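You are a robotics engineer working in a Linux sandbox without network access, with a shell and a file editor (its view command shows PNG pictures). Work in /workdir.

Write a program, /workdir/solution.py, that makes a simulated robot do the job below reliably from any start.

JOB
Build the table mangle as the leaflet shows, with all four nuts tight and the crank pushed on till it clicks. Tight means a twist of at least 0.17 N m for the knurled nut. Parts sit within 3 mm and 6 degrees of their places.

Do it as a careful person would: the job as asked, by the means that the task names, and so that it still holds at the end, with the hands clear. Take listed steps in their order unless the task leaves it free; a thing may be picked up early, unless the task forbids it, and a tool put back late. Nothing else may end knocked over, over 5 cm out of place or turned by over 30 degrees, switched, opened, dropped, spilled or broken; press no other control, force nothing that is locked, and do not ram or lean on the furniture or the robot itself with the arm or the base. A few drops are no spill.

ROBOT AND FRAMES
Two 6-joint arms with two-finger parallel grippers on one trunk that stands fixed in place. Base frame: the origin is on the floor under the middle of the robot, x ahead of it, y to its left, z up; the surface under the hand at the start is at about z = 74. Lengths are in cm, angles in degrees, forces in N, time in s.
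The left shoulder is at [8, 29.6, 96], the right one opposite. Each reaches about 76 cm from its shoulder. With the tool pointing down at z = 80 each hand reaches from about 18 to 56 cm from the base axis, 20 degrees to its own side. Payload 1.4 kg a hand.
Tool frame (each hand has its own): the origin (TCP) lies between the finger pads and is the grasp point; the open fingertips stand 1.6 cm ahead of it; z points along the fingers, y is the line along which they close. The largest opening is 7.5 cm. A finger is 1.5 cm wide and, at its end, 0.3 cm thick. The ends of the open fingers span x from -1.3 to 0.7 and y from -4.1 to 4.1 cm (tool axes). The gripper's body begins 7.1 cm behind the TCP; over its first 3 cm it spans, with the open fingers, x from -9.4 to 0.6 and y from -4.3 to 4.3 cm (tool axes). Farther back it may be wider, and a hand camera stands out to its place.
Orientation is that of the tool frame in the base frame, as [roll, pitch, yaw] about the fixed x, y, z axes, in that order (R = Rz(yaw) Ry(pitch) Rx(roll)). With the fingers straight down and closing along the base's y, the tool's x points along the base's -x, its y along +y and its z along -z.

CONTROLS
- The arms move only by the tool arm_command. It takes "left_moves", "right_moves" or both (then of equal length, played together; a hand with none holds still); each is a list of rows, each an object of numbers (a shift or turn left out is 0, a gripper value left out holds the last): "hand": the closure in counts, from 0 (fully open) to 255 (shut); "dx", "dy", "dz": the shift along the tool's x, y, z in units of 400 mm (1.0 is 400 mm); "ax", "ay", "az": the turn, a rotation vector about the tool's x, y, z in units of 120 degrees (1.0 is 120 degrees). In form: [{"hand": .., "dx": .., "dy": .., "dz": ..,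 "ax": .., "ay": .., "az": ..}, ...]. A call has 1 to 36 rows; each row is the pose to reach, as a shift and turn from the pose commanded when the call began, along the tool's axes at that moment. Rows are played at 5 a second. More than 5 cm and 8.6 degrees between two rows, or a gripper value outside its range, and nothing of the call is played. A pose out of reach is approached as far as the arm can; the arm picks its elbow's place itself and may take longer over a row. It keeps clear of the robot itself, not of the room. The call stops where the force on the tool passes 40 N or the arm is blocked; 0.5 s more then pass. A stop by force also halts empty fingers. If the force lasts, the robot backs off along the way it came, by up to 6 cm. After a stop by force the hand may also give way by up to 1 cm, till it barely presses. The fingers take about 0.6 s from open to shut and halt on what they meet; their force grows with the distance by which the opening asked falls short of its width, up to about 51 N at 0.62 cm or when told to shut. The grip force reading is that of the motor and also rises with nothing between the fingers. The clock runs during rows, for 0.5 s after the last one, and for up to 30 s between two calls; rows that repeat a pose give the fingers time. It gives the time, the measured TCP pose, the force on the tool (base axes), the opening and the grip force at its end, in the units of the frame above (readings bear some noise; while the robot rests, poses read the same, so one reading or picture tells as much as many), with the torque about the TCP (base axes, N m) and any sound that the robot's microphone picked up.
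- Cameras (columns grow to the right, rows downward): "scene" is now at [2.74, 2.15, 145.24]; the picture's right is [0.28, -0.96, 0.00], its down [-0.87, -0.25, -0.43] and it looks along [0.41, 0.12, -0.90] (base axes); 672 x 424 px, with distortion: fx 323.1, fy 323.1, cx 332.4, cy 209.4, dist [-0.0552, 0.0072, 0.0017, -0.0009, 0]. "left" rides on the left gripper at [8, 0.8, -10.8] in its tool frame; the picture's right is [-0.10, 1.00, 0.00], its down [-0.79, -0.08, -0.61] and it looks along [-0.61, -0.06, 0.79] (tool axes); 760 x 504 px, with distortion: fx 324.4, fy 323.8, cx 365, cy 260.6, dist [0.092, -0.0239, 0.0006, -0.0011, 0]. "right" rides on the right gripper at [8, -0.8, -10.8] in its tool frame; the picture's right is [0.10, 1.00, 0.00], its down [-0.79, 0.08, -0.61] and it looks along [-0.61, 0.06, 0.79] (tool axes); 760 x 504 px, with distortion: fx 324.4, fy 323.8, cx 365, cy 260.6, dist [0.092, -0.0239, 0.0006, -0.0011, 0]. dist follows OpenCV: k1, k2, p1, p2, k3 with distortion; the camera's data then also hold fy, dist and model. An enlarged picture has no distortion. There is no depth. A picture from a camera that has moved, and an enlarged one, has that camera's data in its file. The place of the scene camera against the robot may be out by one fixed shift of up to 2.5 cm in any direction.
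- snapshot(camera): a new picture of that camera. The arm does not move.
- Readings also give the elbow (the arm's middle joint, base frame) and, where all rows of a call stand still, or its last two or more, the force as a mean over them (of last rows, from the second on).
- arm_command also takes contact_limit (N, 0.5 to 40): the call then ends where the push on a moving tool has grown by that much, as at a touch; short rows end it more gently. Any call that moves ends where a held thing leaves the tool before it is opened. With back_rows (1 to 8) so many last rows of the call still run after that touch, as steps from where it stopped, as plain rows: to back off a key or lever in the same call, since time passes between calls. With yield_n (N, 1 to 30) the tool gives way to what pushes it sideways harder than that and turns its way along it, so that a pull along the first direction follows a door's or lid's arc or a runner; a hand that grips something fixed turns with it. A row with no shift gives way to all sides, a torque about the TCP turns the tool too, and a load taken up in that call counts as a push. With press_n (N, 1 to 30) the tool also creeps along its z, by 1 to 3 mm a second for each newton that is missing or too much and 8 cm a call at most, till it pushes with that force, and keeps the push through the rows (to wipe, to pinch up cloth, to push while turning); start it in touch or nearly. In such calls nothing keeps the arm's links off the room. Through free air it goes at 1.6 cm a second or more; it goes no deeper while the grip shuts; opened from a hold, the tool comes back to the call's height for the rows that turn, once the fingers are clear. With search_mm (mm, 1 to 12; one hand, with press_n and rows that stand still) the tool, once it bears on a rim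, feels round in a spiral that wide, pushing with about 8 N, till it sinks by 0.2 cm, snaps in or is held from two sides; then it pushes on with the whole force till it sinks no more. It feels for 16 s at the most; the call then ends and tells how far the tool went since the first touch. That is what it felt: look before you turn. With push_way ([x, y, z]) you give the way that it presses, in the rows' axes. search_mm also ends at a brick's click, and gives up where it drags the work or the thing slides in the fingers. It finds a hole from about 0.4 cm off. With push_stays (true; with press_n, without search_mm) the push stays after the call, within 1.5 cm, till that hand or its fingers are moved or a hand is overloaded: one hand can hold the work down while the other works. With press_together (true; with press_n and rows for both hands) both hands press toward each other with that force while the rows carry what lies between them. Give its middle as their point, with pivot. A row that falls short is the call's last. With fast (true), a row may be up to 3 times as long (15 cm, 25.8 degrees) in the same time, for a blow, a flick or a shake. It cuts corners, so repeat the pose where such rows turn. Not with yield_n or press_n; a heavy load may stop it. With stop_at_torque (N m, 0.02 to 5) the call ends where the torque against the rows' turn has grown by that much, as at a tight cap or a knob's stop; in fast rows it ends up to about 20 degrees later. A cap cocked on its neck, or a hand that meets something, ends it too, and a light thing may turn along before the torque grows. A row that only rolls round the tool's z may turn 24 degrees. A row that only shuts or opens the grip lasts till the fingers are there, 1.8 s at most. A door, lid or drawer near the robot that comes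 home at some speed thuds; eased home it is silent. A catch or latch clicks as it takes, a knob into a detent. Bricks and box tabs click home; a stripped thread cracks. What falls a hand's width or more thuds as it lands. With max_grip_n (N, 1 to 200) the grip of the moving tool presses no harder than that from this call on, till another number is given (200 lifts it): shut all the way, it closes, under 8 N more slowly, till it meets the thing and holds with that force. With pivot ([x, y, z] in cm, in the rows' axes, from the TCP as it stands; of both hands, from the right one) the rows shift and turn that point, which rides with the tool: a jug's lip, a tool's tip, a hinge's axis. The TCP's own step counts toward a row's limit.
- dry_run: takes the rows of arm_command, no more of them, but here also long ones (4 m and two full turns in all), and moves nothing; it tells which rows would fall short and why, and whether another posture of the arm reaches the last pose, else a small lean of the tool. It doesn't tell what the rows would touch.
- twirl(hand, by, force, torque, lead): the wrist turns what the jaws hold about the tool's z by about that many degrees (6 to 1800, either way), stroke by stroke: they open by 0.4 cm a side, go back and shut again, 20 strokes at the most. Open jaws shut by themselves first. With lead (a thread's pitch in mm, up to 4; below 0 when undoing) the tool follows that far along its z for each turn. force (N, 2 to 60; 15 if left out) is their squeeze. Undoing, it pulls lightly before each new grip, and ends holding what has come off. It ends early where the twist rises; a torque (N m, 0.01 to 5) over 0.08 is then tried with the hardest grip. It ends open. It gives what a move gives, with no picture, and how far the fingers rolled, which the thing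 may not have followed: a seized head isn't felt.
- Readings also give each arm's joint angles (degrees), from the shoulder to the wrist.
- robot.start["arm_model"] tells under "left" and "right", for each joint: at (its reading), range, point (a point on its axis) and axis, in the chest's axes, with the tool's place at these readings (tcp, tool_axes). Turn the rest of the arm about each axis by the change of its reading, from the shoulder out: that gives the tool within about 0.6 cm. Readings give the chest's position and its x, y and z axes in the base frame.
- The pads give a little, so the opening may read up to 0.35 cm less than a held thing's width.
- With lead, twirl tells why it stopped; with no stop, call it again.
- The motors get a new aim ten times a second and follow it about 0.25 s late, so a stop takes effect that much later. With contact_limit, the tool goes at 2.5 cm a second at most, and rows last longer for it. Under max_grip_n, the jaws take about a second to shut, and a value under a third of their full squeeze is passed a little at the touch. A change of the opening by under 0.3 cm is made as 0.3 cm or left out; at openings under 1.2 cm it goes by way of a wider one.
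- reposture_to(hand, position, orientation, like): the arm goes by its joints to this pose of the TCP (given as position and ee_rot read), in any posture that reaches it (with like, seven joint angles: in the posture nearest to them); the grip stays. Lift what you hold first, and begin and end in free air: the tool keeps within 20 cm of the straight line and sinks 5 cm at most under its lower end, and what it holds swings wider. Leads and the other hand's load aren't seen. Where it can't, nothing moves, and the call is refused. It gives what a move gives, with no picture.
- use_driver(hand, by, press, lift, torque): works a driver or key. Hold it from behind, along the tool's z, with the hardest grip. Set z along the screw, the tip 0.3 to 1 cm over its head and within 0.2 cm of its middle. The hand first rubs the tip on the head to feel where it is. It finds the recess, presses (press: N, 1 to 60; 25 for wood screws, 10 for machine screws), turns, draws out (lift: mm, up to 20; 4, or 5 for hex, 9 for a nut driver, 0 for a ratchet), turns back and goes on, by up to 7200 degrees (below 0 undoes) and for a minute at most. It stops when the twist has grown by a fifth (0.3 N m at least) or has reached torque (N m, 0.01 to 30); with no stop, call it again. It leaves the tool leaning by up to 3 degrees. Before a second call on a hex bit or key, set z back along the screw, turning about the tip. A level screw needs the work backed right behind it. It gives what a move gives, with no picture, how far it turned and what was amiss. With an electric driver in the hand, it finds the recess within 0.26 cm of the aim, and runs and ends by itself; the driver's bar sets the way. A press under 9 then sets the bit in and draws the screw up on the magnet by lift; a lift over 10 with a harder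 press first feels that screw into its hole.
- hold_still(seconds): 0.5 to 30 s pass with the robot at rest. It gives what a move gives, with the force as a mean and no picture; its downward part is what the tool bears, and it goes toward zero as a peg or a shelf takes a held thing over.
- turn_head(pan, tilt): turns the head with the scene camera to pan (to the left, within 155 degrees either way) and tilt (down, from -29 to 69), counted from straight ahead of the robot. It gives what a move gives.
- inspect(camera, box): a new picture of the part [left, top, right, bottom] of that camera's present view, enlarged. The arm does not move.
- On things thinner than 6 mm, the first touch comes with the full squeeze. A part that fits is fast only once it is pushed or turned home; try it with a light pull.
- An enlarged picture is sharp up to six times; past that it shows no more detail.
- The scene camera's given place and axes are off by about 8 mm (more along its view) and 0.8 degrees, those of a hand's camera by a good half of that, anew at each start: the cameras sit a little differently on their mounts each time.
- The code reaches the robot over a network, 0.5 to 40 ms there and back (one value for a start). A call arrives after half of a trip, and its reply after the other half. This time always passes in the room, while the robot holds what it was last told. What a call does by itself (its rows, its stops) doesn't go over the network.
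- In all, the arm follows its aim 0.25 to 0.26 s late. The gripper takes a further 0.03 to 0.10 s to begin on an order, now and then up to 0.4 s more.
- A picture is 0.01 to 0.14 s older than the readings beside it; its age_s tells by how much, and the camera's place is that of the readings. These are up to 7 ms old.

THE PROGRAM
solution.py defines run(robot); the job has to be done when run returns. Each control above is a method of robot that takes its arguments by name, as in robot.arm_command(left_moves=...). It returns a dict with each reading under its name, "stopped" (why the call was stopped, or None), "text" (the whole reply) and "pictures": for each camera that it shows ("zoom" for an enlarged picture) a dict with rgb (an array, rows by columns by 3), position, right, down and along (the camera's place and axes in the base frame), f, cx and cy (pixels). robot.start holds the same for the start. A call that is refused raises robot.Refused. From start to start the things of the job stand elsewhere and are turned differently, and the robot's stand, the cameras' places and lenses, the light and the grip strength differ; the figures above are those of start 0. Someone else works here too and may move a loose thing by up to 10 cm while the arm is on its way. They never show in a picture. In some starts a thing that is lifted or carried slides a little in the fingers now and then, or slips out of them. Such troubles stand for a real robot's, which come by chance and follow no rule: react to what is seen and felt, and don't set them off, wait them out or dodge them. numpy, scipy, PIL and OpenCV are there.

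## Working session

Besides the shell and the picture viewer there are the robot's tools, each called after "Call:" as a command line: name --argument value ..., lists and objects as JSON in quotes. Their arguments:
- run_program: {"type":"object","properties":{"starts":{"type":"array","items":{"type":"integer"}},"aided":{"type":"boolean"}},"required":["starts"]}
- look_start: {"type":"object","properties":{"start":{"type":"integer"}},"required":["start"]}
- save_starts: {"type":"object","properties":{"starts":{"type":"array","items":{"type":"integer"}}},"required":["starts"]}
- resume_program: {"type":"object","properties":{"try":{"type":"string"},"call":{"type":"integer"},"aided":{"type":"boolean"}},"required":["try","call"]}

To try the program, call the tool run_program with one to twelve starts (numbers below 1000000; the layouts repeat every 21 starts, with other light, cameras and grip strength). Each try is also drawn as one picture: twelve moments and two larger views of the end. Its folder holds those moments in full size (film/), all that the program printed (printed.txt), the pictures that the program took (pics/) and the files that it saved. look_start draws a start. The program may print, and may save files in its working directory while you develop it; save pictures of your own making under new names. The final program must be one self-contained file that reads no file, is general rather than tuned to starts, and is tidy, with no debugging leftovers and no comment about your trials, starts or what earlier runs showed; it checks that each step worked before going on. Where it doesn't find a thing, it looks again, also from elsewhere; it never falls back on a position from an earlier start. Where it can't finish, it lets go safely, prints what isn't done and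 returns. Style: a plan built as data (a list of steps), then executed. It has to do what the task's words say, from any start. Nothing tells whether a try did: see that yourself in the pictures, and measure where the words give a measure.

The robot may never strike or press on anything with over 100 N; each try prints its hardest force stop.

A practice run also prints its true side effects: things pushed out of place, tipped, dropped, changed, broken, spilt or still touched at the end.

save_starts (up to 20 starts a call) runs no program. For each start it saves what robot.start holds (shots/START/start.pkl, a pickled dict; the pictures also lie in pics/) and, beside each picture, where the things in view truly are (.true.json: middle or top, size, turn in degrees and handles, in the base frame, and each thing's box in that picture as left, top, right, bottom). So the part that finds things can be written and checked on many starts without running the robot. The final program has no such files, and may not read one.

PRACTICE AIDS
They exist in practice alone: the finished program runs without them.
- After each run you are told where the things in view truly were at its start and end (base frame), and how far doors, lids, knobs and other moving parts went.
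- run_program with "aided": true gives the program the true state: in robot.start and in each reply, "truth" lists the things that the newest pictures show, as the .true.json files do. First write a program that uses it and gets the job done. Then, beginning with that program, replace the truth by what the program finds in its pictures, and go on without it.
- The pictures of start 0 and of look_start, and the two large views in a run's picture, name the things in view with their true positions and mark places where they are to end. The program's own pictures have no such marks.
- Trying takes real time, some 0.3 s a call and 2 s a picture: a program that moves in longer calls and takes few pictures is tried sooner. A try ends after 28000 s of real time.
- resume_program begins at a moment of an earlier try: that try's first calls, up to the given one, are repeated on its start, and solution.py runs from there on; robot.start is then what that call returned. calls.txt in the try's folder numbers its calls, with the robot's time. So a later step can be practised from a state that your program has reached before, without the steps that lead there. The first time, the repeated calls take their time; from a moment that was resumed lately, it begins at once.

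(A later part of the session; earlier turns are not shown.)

Call:
run_program --starts '[50,51,52,53,59,61,69,81,47,54]' --aided true

```text
start 50: the program ran to its end; ended at 3789 s after 1509 calls; force stops 0; side effects: none; picture: runs/051_start50/film.png
truly, at the start (base frame, cm): mangle frame middle [45.2, 33.2, 84.7], turned -92.0 degrees; drip pan middle [35.6, 79.3, 75.0], turned -72.0 degrees; drive roller middle [42.4, 53.1, 77.4], turned 90.0 degrees; top roller middle [41.0, 61.9, 77.4], turned -90.0 degrees; wooden bearing middle [63.8, 18.1, 75.1], turned -170.0 degrees; brass bearing middle [41.4, -23.9, 76.1], turned 152.0 degrees; coil spring middle [45.2, 5.8, 75.3], turned 93.0 degrees; feed board middle [40.3, -2.7, 74.6], turned -90.0 degrees; wooden bearing middle [27.1, -18.4, 75.1], turned -32.0 degrees; brass bearing middle [59.1, -0.9, 76.1], turned -85.0 degrees; coil spring middle [21.7, 28.4, 75.3], turned -90.0 degrees; feed board middle [50.8, -2.1, 74.6], turned -95.0 degrees; top rail middle [29.1, 29.9, 75.9], turned -87.0 degrees; knurled nut middle [55.0, -6.9, 74.8], turned 68.0 degrees; knurled nut middle [41.8, 14.8, 74.8], turned -166.0 degrees; knurled nut middle [22.5, 13.1, 74.8], turned 1.0 degrees
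truly, at the end (base frame, cm): mangle frame middle [43.9, 31.6, 84.7], turned -86.0 degrees; drip pan middle [43.8, 31.5, 76.4], turned -86.0 degrees; drive roller middle [44.0, 30.4, 82.2], turned -176.0 degrees; top roller middle [43.9, 31.8, 87.1], turned 4.0 degrees; wooden bearing middle [43.1, 44.0, 80.7], turned 94.0 degrees; brass bearing middle [43.1, 44.0, 89.6], turned -86.0 degrees; coil spring middle [43.1, 44.1, 91.8], turned 82.0 degrees; feed board middle [50.9, 32.0, 83.0], turned -86.0 degrees; wooden bearing middle [44.7, 19.1, 80.7], turned 94.0 degrees; brass bearing middle [44.7, 19.1, 89.6], turned -86.0 degrees; feed board middle [36.9, 31.1, 83.0], turned -86.0 degrees; top rail middle [43.9, 31.5, 95.2], turned 94.0 degrees; knurled nut middle [40.2, 43.9, 94.9], turned 47.0 degrees; knurled nut middle [41.8, 18.9, 94.9], turned 88.0 degrees; knurled nut middle [46.0, 44.3, 94.9], turned 143.0 degrees; knurled nut middle [47.6, 19.3, 94.9], turned 72.0 degrees

start 51: the program ran to its end; ended at 5398 s after 2321 calls; force stops 5, the hardest at 61 N; side effects: none; picture: runs/051_start51/film.png
truly, at the start (base frame, cm): mangle frame middle [64.9, 16.8, 84.7], turned 82.0 degrees; drip pan middle [34.8, 65.9, 75.0], turned 26.0 degrees; drive roller middle [39.1, 37.4, 77.4], turned 90.0 degrees; top roller middle [37.7, 46.1, 77.4], turned -90.0 degrees; wooden bearing middle [35.2, -16.3, 75.5], turned -11.0 degrees; brass bearing middle [49.6, 6.6, 76.1], turned -106.0 degrees; coil spring middle [48.3, -17.4, 75.3], turned -139.0 degrees; feed board middle [41.8, -10.3, 74.6], turned -86.0 degrees; wooden bearing middle [61.4, -15.2, 75.1], turned -79.0 degrees; brass bearing middle [60.7, -6.7, 76.1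], turned -108.0 degrees; coil spring middle [32.6, -0.8, 75.3], turned 88.0 degrees; feed board middle [53.5, -17.0, 74.6], turned -90.0 degrees; top rail middle [37.0, 19.2, 75.9], turned -8.0 degrees; knurled nut middle [26.6, 5.9, 74.8], turned -103.0 degrees; knurled nut middle [40.1, -28.8, 74.8], turned 115.0 degrees; knurled nut middle [46.1, -5.5, 75.1], turned -89.0 degrees
truly, at the end (base frame, cm): mangle frame middle [35.2, 14.8, 84.7], turned 56.0 degrees; drip pan middle [35.1, 14.8, 76.4], turned -124.0 degrees; drive roller middle [34.5, 13.7, 82.2], turned -34.0 degrees; top roller middle [35.1, 14.8, 87.1], turned 146.0 degrees; wooden bearing middle [28.2, 4.4, 80.7], turned -124.0 degrees; brass bearing middle [28.2, 4.4, 89.6], turned 56.0 degrees; coil spring middle [42.1, 25.1, 91.8], turned -117.0 degrees; feed board middle [41.1, 10.9, 83.0], turned -124.0 degrees; brass bearing middle [42.1, 25.1, 89.6], turned -124.0 degrees; coil spring middle [28.1, 4.4, 91.8], turned -67.0 degrees; feed board middle [29.4, 18.7, 83.0], turned -124.0 degrees; top rail middle [35.3, 14.8, 95.2], turned -124.0 degrees; knurled nut middle [25.8, 6.0, 94.9], turned -92.0 degrees; knurled nut middle [30.6, 2.8, 94.9], turned 170.0 degrees; knurled nut middle [39.8, 26.8, 94.9], turned 80.0 degrees; knurled nut middle [44.6, 23.5, 94.9], turned 159.0 degrees

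start 52: the program ran to its end; ended at 4266 s after 1754 calls; force stops 1, the hardest at 48 N; side effects: none; picture: runs/051_start52/film.png
truly, at the start (base frame, cm): mangle frame middle [63.1, 18.2, 84.7], turned 178.0 degrees; drip pan middle [38.1, 58.0, 75.0], turned -32.0 degrees; drive roller middle [53.5, 33.3, 77.4], turned 87.0 degrees; top roller middle [52.5, 42.1, 77.4], turned -93.0 degrees; wooden bearing middle [52.2, -28.3, 75.1], turned -23.0 degrees; brass bearing middle [40.0, -15.8, 76.1], turned -79.0 degrees; coil spring middle [49.2, -0.4, 75.3], turned 148.0 degrees; feed board middle [45.0, -22.1, 74.6], turned -90.0 degrees; wooden bearing middle [51.5, -7.0, 75.1], turned -132.0 degrees; brass bearing middle [40.8, -29.6, 75.5], turned 17.0 degrees; coil spring middle [42.5, 1.9, 75.3], turned -91.0 degrees; feed board middle [58.5, -22.0, 74.6], turned -90.0 degrees; top rail middle [34.2, 14.6, 75.9], turned -92.0 degrees; knurled nut middle [43.0, 9.5, 74.8], turned -31.0 degrees; knurled nut middle [51.3, -18.1, 74.8], turned 56.0 degrees; knurled nut middle [33.8, -4.8, 74.8], turned 52.0 degrees
truly, at the end (base frame, cm): mangle frame middle [38.6, 13.5, 84.7], turned -112.0 degrees; drip pan middle [38.5, 13.4, 76.4], turned 68.0 degrees; drive roller middle [38.0, 12.1, 82.2], turned -22.0 degrees; top roller middle [38.5, 13.4, 87.1], turned 158.0 degrees; wooden bearing middle [33.8, 1.8, 80.7], turned 68.0 degrees; brass bearing middle [33.8, 1.8, 89.6], turned 68.0 degrees; coil spring middle [33.7, 1.8, 91.8], turned -147.0 degrees; feed board middle [45.1, 10.7, 83.0], turned -112.0 degrees; wooden bearing middle [43.3, 25.0, 80.7], turned 68.0 degrees; brass bearing middle [43.2, 25.0, 89.6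], turned 68.0 degrees; coil spring middle [43.2, 25.0, 91.8], turned 97.0 degrees; feed board middle [32.0, 16.0, 83.0], turned -112.0 degrees; top rail middle [38.5, 13.4, 95.2], turned -112.0 degrees; knurled nut middle [36.5, 0.8, 94.9], turned -41.0 degrees; knurled nut middle [31.2, 3.0, 94.9], turned 38.0 degrees; knurled nut middle [40.6, 26.1, 94.9], turned 137.0 degrees

start 53: the program ran to its end; ended at 3691 s after 1498 calls; force stops 0; side effects: none; picture: runs/051_start53/film.png
truly, at the start (base frame, cm): mangle frame middle [52.1, 17.6, 84.7], turned -88.0 degrees; drip pan middle [38.5, 64.3, 75.0], turned -37.0 degrees; drive roller middle [43.6, 38.0, 77.4], turned 87.0 degrees; top roller middle [42.7, 46.8, 77.4], turned -94.0 degrees; wooden bearing middle [39.6, -35.2, 75.1], turned 80.0 degrees; brass bearing middle [38.3, -39.9, 76.1], turned -179.0 degrees; coil spring middle [30.1, -38.4, 75.3], turned -162.0 degrees; feed board middle [44.5, -17.0, 74.6], turned -90.0 degrees; wooden bearing middle [63.4, -8.6, 75.1], turned -145.0 degrees; brass bearing middle [61.3, -2.6, 76.1], turned 162.0 degrees; coil spring middle [34.9, -9.2, 76.2], turned -32.0 degrees; feed board middle [58.4, -32.5, 74.6], turned -104.0 degrees; top rail middle [32.9, 16.2, 75.9], turned -89.0 degrees; knurled nut middle [29.3, -23.3, 75.7], turned 129.0 degrees; knurled nut middle [34.0, -23.4, 75.7], turned 49.0 degrees; knurled nut middle [44.4, -35.0, 74.8], turned -5.0 degrees
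truly, at the end (base frame, cm): mangle frame middle [45.9, 14.5, 84.7], turned -86.0 degrees; drip pan middle [46.0, 14.4, 76.4], turned -86.0 degrees; drive roller middle [46.1, 13.2, 82.2], turned 4.0 degrees; top roller middle [46.0, 14.5, 87.1], turned -176.0 degrees; wooden bearing middle [46.8, 2.0, 80.7], turned 94.0 degrees; brass bearing middle [46.7, 2.0, 89.6], turned -86.0 degrees; coil spring middle [45.1, 26.8, 91.8], turned -98.0 degrees; feed board middle [52.9, 15.0, 83.0], turned -87.0 degrees; wooden bearing middle [45.2, 27.0, 80.7], turned -86.0 degrees; brass bearing middle [45.1, 26.9, 89.6], turned -86.0 degrees; coil spring middle [46.6, 1.9, 91.8], turned -59.0 degrees; feed board middle [39.0, 14.0, 83.0], turned -87.0 degrees; top rail middle [46.0, 14.4, 95.2], turned 94.0 degrees; knurled nut middle [49.6, 2.2, 94.9], turned 164.0 degrees; knurled nut middle [48.1, 27.1, 94.9], turned 37.0 degrees; knurled nut middle [43.8, 1.8, 94.9], turned 38.0 degrees

start 59: the program did not end by itself; ended at 12 s after 15 calls; force stops 0; side effects: none; picture: runs/051_start59/film.png
truly, at the start (base frame, cm): mangle frame middle [38.7, 53.9, 84.7], turned -54.0 degrees; drip pan middle [-8.6, 75.0, 75.0], turned -16.0 degrees; drive roller middle [18.1, 64.5, 77.4], turned 134.0 degrees; top roller middle [11.0, 69.8, 77.4], turned -46.0 degrees; wooden bearing middle [39.7, 11.8, 75.1], turned -156.0 degrees; brass bearing middle [51.4, 35.5, 76.1], turned 160.0 degrees; coil spring middle [57.7, 2.7, 75.3], turned 97.0 degrees; feed board middle [54.1, 23.0, 74.6], turned -45.0 degrees; wooden bearing middle [64.3, 3.5, 75.1], turned 49.0 degrees; brass bearing middle [43.4, 17.0, 77.0], turned -64.0 degrees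; coil spring middle [66.6, 9.0, 75.3], turned 122.0 degrees; feed board middle [64.2, 32.9, 74.6], turned -48.0 degrees; top rail middle [25.0, 41.5, 75.9], turned -50.0 degrees; knurled nut middle [73.2, 13.8, 74.8], turned 43.0 degrees; knurled nut middle [50.3, 0.6, 74.8], turned 117.0 degrees; knurled nut middle [62.3, 25.8, 74.8], turned -102.0 degrees
truly, at the end (base frame, cm): mangle frame middle [38.7, 53.9, 84.7], turned -54.0 degrees; drip pan middle [-8.6, 75.0, 75.0], turned -16.0 degrees; drive roller middle [18.1, 64.5, 77.4], turned 134.0 degrees; top roller middle [11.0, 69.8, 77.4], turned -46.0 degrees; wooden bearing middle [39.7, 11.8, 75.1], turned -156.0 degrees; brass bearing middle [51.4, 35.5, 76.1], turned 160.0 degrees; coil spring middle [57.7, 2.7, 75.3], turned 97.0 degrees; feed board middle [54.1, 23.0, 74.6], turned -45.0 degrees; wooden bearing middle [64.3, 3.5, 75.1], turned 49.0 degrees; brass bearing middle [43.4, 17.0, 77.0], turned -64.0 degrees; coil spring middle [66.6, 9.0, 75.3], turned 122.0 degrees; feed board middle [64.2, 32.9, 74.6], turned -48.0 degrees; top rail middle [25.0, 41.5, 75.9], turned -50.0 degrees; knurled nut middle [73.2, 13.8, 74.8], turned 43.0 degrees; knurled nut middle [50.3, 0.6, 74.8], turned 117.0 degrees; knurled nut middle [62.3, 25.8, 74.8], turned -102.0 degrees

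start 61: the program ran to its end; ended at 4074 s after 1609 calls; force stops 2, the hardest at 40 N; side effects: none; picture: runs/051_start61/film.png
truly, at the start (base frame, cm): mangle frame middle [66.1, 32.0, 84.7], turned 1.0 degrees; drip pan middle [34.6, 77.8, 75.0], turned 124.0 degrees; drive roller middle [44.0, 47.9, 77.4], turned 88.0 degrees; top roller middle [42.8, 56.6, 77.4], turned -92.0 degrees; wooden bearing middle [57.6, 10.1, 75.1], turned 94.0 degrees; brass bearing middle [33.1, -4.9, 77.0], turned -58.0 degrees; coil spring middle [35.1, 2.2, 76.2], turned 20.0 degrees; feed board middle [44.5, -6.7, 74.6], turned -91.0 degrees; wooden bearing middle [34.0, -25.0, 75.1], turned -176.0 degrees; brass bearing middle [51.1, -8.1, 76.1], turned 105.0 degrees; coil spring middle [49.4, -23.3, 75.3], turned 171.0 degrees; feed board middle [59.8, -8.0, 74.6], turned -86.0 degrees; top rail middle [31.0, 22.3, 75.9], turned -89.0 degrees; knurled nut middle [68.3, 16.3, 74.8], turned 95.0 degrees; knurled nut middle [41.1, 20.4, 74.8], turned 56.0 degrees; knurled nut middle [42.3, -28.2, 74.8], turned 131.0 degrees
truly, at the end (base frame, cm): mangle frame middle [44.9, 26.0, 84.7], turned 88.0 degrees; drip pan middle [44.8, 25.9, 76.4], turned -92.0 degrees; drive roller middle [44.9, 24.7, 82.2], turned 178.0 degrees; top roller middle [44.9, 25.9, 87.1], turned -2.0 degrees; wooden bearing middle [45.2, 38.4, 80.7], turned 88.0 degrees; brass bearing middle [44.5, 13.4, 89.6], turned 88.0 degrees; coil spring middle [44.6, 13.3, 91.8], turned 50.0 degrees; feed board middle [51.9, 25.8, 83.0], turned -92.0 degrees; wooden bearing middle [44.5, 13.4, 80.7], turned -92.0 degrees; brass bearing middle [45.3, 38.4, 89.6],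 turned 88.0 degrees; coil spring middle [45.3, 38.3, 91.8], turned 81.0 degrees; feed board middle [37.8, 26.2, 83.0], turned -92.0 degrees; top rail middle [44.9, 25.9, 95.2], turned -92.0 degrees; knurled nut middle [48.2, 38.4, 94.9], turned 62.0 degrees; knurled nut middle [47.4, 13.4, 94.9], turned -35.0 degrees; knurled nut middle [42.4, 38.5, 94.9], turned 85.0 degrees

start 69: the program ran to its end; ended at 4565 s after 1822 calls; force stops 5, the hardest at 44 N; side effects: none; picture: runs/051_start69/film.png
truly, at the start (base frame, cm): mangle frame middle [57.8, 28.7, 84.7], turned -169.0 degrees; drip pan middle [27.7, 72.2, 75.0], turned -30.0 degrees; drive roller middle [38.5, 47.2, 77.4], turned 88.0 degrees; top roller middle [37.4, 56.0, 77.4], turned -92.0 degrees; wooden bearing middle [19.1, -21.4, 75.5], turned 93.0 degrees; brass bearing middle [44.5, 10.5, 76.1], turned 172.0 degrees; coil spring middle [36.5, 8.8, 75.3], turned -64.0 degrees; feed board middle [38.9, -19.2, 74.6], turned 93.0 degrees; wooden bearing middle [32.2, -19.7, 75.1], turned -88.0 degrees; brass bearing middle [29.2, -9.4, 76.5], turned 159.0 degrees; coil spring middle [36.6, -0.3, 75.3], turned -70.0 degrees; feed board middle [47.1, -9.1, 74.6], turned -93.0 degrees; top rail middle [19.4, 24.6, 75.9], turned 91.0 degrees; knurled nut middle [21.9, -16.1, 75.7], turned 135.0 degrees; knurled nut middle [35.6, 4.7, 74.8], turned 94.0 degrees; knurled nut middle [55.0, -0.6, 74.8], turned 20.0 degrees
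truly, at the end (base frame, cm): mangle frame middle [41.0, 25.3, 84.7], turned -96.0 degrees; drip pan middle [40.9, 25.2, 76.4], turned 84.0 degrees; drive roller middle [40.9, 24.0, 82.2], turned 173.0 degrees; top roller middle [41.0, 25.3, 87.1], turned -6.0 degrees; wooden bearing middle [42.4, 37.7, 80.7], turned -96.0 degrees; brass bearing middle [39.6, 12.9, 89.6], turned -96.0 degrees; coil spring middle [39.7, 12.8, 91.8], turned 154.0 degrees; feed board middle [34.0, 26.0, 83.0], turned 83.0 degrees; wooden bearing middle [39.5, 12.9, 80.7], turned 84.0 degrees; brass bearing middle [42.4, 37.7, 89.6], turned -96.0 degrees; coil spring middle [42.5, 37.7, 91.8], turned -138.0 degrees; feed board middle [47.9, 24.5, 83.0], turned -97.0 degrees; top rail middle [41.0, 25.2, 95.2], turned 83.0 degrees; knurled nut middle [42.4, 12.5, 94.9], turned -153.0 degrees; knurled nut middle [36.7, 13.2, 94.9], turned 90.0 degrees; knurled nut middle [45.3, 37.4, 94.9], turned 33.0 degrees

start 81: the program ran to its end; ended at 3167 s after 1278 calls; force stops 0; side effects: none; picture: runs/051_start81/film.png
truly, at the start (base frame, cm): mangle frame middle [52.9, 10.4, 84.7], turned 87.0 degrees; drip pan middle [39.0, 59.9, 75.0], turned -168.0 degrees; drive roller middle [56.4, 31.9, 77.4], turned 84.0 degrees; top roller middle [55.8, 40.7, 77.4], turned -96.0 degrees; wooden bearing middle [49.1, -22.5, 75.1], turned -19.0 degrees; brass bearing middle [53.2, -9.5, 76.1], turned -134.0 degrees; coil spring middle [50.5, -15.9, 75.3], turned -167.0 degrees; feed board middle [43.4, -21.5, 74.6], turned -89.0 degrees; brass bearing middle [65.9, -12.2, 76.1], turned -49.0 degrees; coil spring middle [30.5, -27.2, 76.2], turned -127.0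 degrees; feed board middle [55.2, -34.2, 74.6], turned -90.0 degrees; top rail middle [35.4, 11.8, 75.9], turned -97.0 degrees; knurled nut middle [36.9, -29.0, 75.7], turned 46.0 degrees; knurled nut middle [62.1, -18.1, 74.8], turned -19.0 degrees; knurled nut middle [66.5, -25.2, 74.8], turned -113.0 degrees; knurled nut middle [31.9, -35.5, 75.1], turned -2.0 degrees
truly, at the end (base frame, cm):

start 47: the program ran to its end; ended at 4161 s after 1655 calls; force stops 0; side effects: none; picture: runs/051_start47/film.png
truly, at the start (base frame, cm): mangle frame middle [54.8, 17.2, 84.7], turned -94.0 degrees; drip pan middle [42.6, 65.2, 75.0], turned 114.0 degrees; drive roller middle [60.2, 38.7, 77.4], turned 90.0 degrees; top roller middle [58.8, 47.4, 77.4], turned -90.0 degrees; wooden bearing middle [56.6, -38.6, 75.1], turned -20.0 degrees; brass bearing middle [56.8, -3.5, 76.1], turned -88.0 degrees; coil spring middle [70.5, -7.9, 75.3], turned 156.0 degrees; feed board middle [48.9, -18.2, 74.6], turned -93.0 degrees; wooden bearing middle [32.7, -16.0, 75.7], turned 5.0 degrees; brass bearing middle [57.3, -20.1, 76.1], turned -153.0 degrees; coil spring middle [41.1, -37.9, 75.3], turned 92.0 degrees; feed board middle [63.5, -17.0, 74.6], turned -90.0 degrees; top rail middle [37.9, 17.7, 75.9], turned -90.0 degrees; knurled nut middle [35.5, 0.4, 74.8], turned -178.0 degrees; knurled nut middle [46.2, -4.7, 75.0], turned 125.0 degrees; knurled nut middle [30.6, -27.8, 74.8], turned 145.0 degrees
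truly, at the end (base frame, cm): mangle frame middle [41.9, 19.1, 84.7], turned -93.0 degrees; drip pan middle [41.9, 19.0, 76.4], turned -93.0 degrees; drive roller middle [41.8, 17.8, 82.2], turned 177.0 degrees; top roller middle [42.0, 19.2, 87.1], turned -3.0 degrees; brass bearing middle [41.3, 6.6, 89.6], turned -93.0 degrees; coil spring middle [42.7, 31.4, 91.8], turned 138.0 degrees; feed board middle [49.0, 18.6, 83.0], turned -93.0 degrees; brass bearing middle [42.7, 31.5, 89.6], turned -93.0 degrees; feed board middle [34.9, 19.4, 83.0], turned 87.0 degrees; top rail middle [42.0, 19.0, 95.2], turned -93.0 degrees; knurled nut middle [44.1, 6.4, 94.9], turned 174.0 degrees; knurled nut middle [45.5, 31.4, 94.9], turned 54.0 degrees; knurled nut middle [39.7, 31.7, 94.9], turned 168.0 degrees; knurled nut middle [38.3, 6.8, 94.9], turned -105.0 degrees; crank middle [40.7, -0.6, 79.3], turned 176.0 degrees

start 54: the program ran to its end; ended at 4387 s after 1833 calls; force stops 4, the hardest at 91 N; side effects: none; picture: runs/051_start54/film.png
truly, at the start (base frame, cm): mangle frame middle [54.3, 24.5, 84.7], turned -3.0 degrees; drip pan middle [39.3, 68.5, 75.0], turned 133.0 degrees; drive roller middle [46.9, 42.9, 77.4], turned 97.0 degrees; top roller middle [44.5, 51.4, 77.4], turned -83.0 degrees; wooden bearing middle [22.4, -21.6, 75.8], turned 111.0 degrees; brass bearing middle [47.6, -14.7, 76.1], turned 93.0 degrees; coil spring middle [45.1, 4.4, 75.3], turned -30.0 degrees; feed board middle [39.5, -12.0, 74.6], turned -90.0 degrees; wooden bearing middle [52.7, 8.8, 75.1], turned 6.0 degrees; brass bearing middle [61.0, -12.1, 76.1], turned 100.0 degrees; coil spring middle [29.7, -15.5, 76.2], turned -17.0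 degrees; feed board middle [54.0, -13.0, 74.6], turned -91.0 degrees; top rail middle [30.6, 19.3, 75.9], turned -96.0 degrees; knurled nut middle [34.8, -10.1, 75.1], turned 98.0 degrees; knurled nut middle [34.8, -18.9, 74.8], turned -42.0 degrees; knurled nut middle [48.9, -21.2, 74.8], turned 91.0 degrees
truly, at the end (base frame, cm): mangle frame middle [37.1, 20.1, 84.7], turned 71.0 degrees; drip pan middle [37.0, 20.0, 76.4], turned 71.0 degrees; drive roller middle [36.6, 18.9, 82.2], turned -18.0 degrees; top roller middle [37.1, 20.3, 87.1], turned 162.0 degrees; brass bearing middle [33.1, 8.2, 89.6], turned -109.0 degrees; coil spring middle [40.9, 31.8, 91.8], turned -64.0 degrees; feed board middle [43.8, 17.9, 83.0], turned -108.0 degrees; brass bearing middle [41.0, 31.9, 89.6], turned 72.0 degrees; coil spring middle [32.9, 8.2, 91.8], turned -84.0 degrees; feed board middle [30.5, 22.2, 83.0], turned -109.0 degrees; top rail middle [37.1, 20.0, 95.2], turned -108.0 degrees; knurled nut middle [38.3, 32.9, 94.9], turned -123.0 degrees; knurled nut middle [43.8, 31.0, 94.9], turned -139.0 degrees; knurled nut middle [30.3, 9.1, 94.9], turned 119.0 degrees; knurled nut middle [35.8, 7.3, 94.9], turned 95.0 degrees; crank middle [31.0, 1.3, 79.3], turned -18.0 degrees
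```

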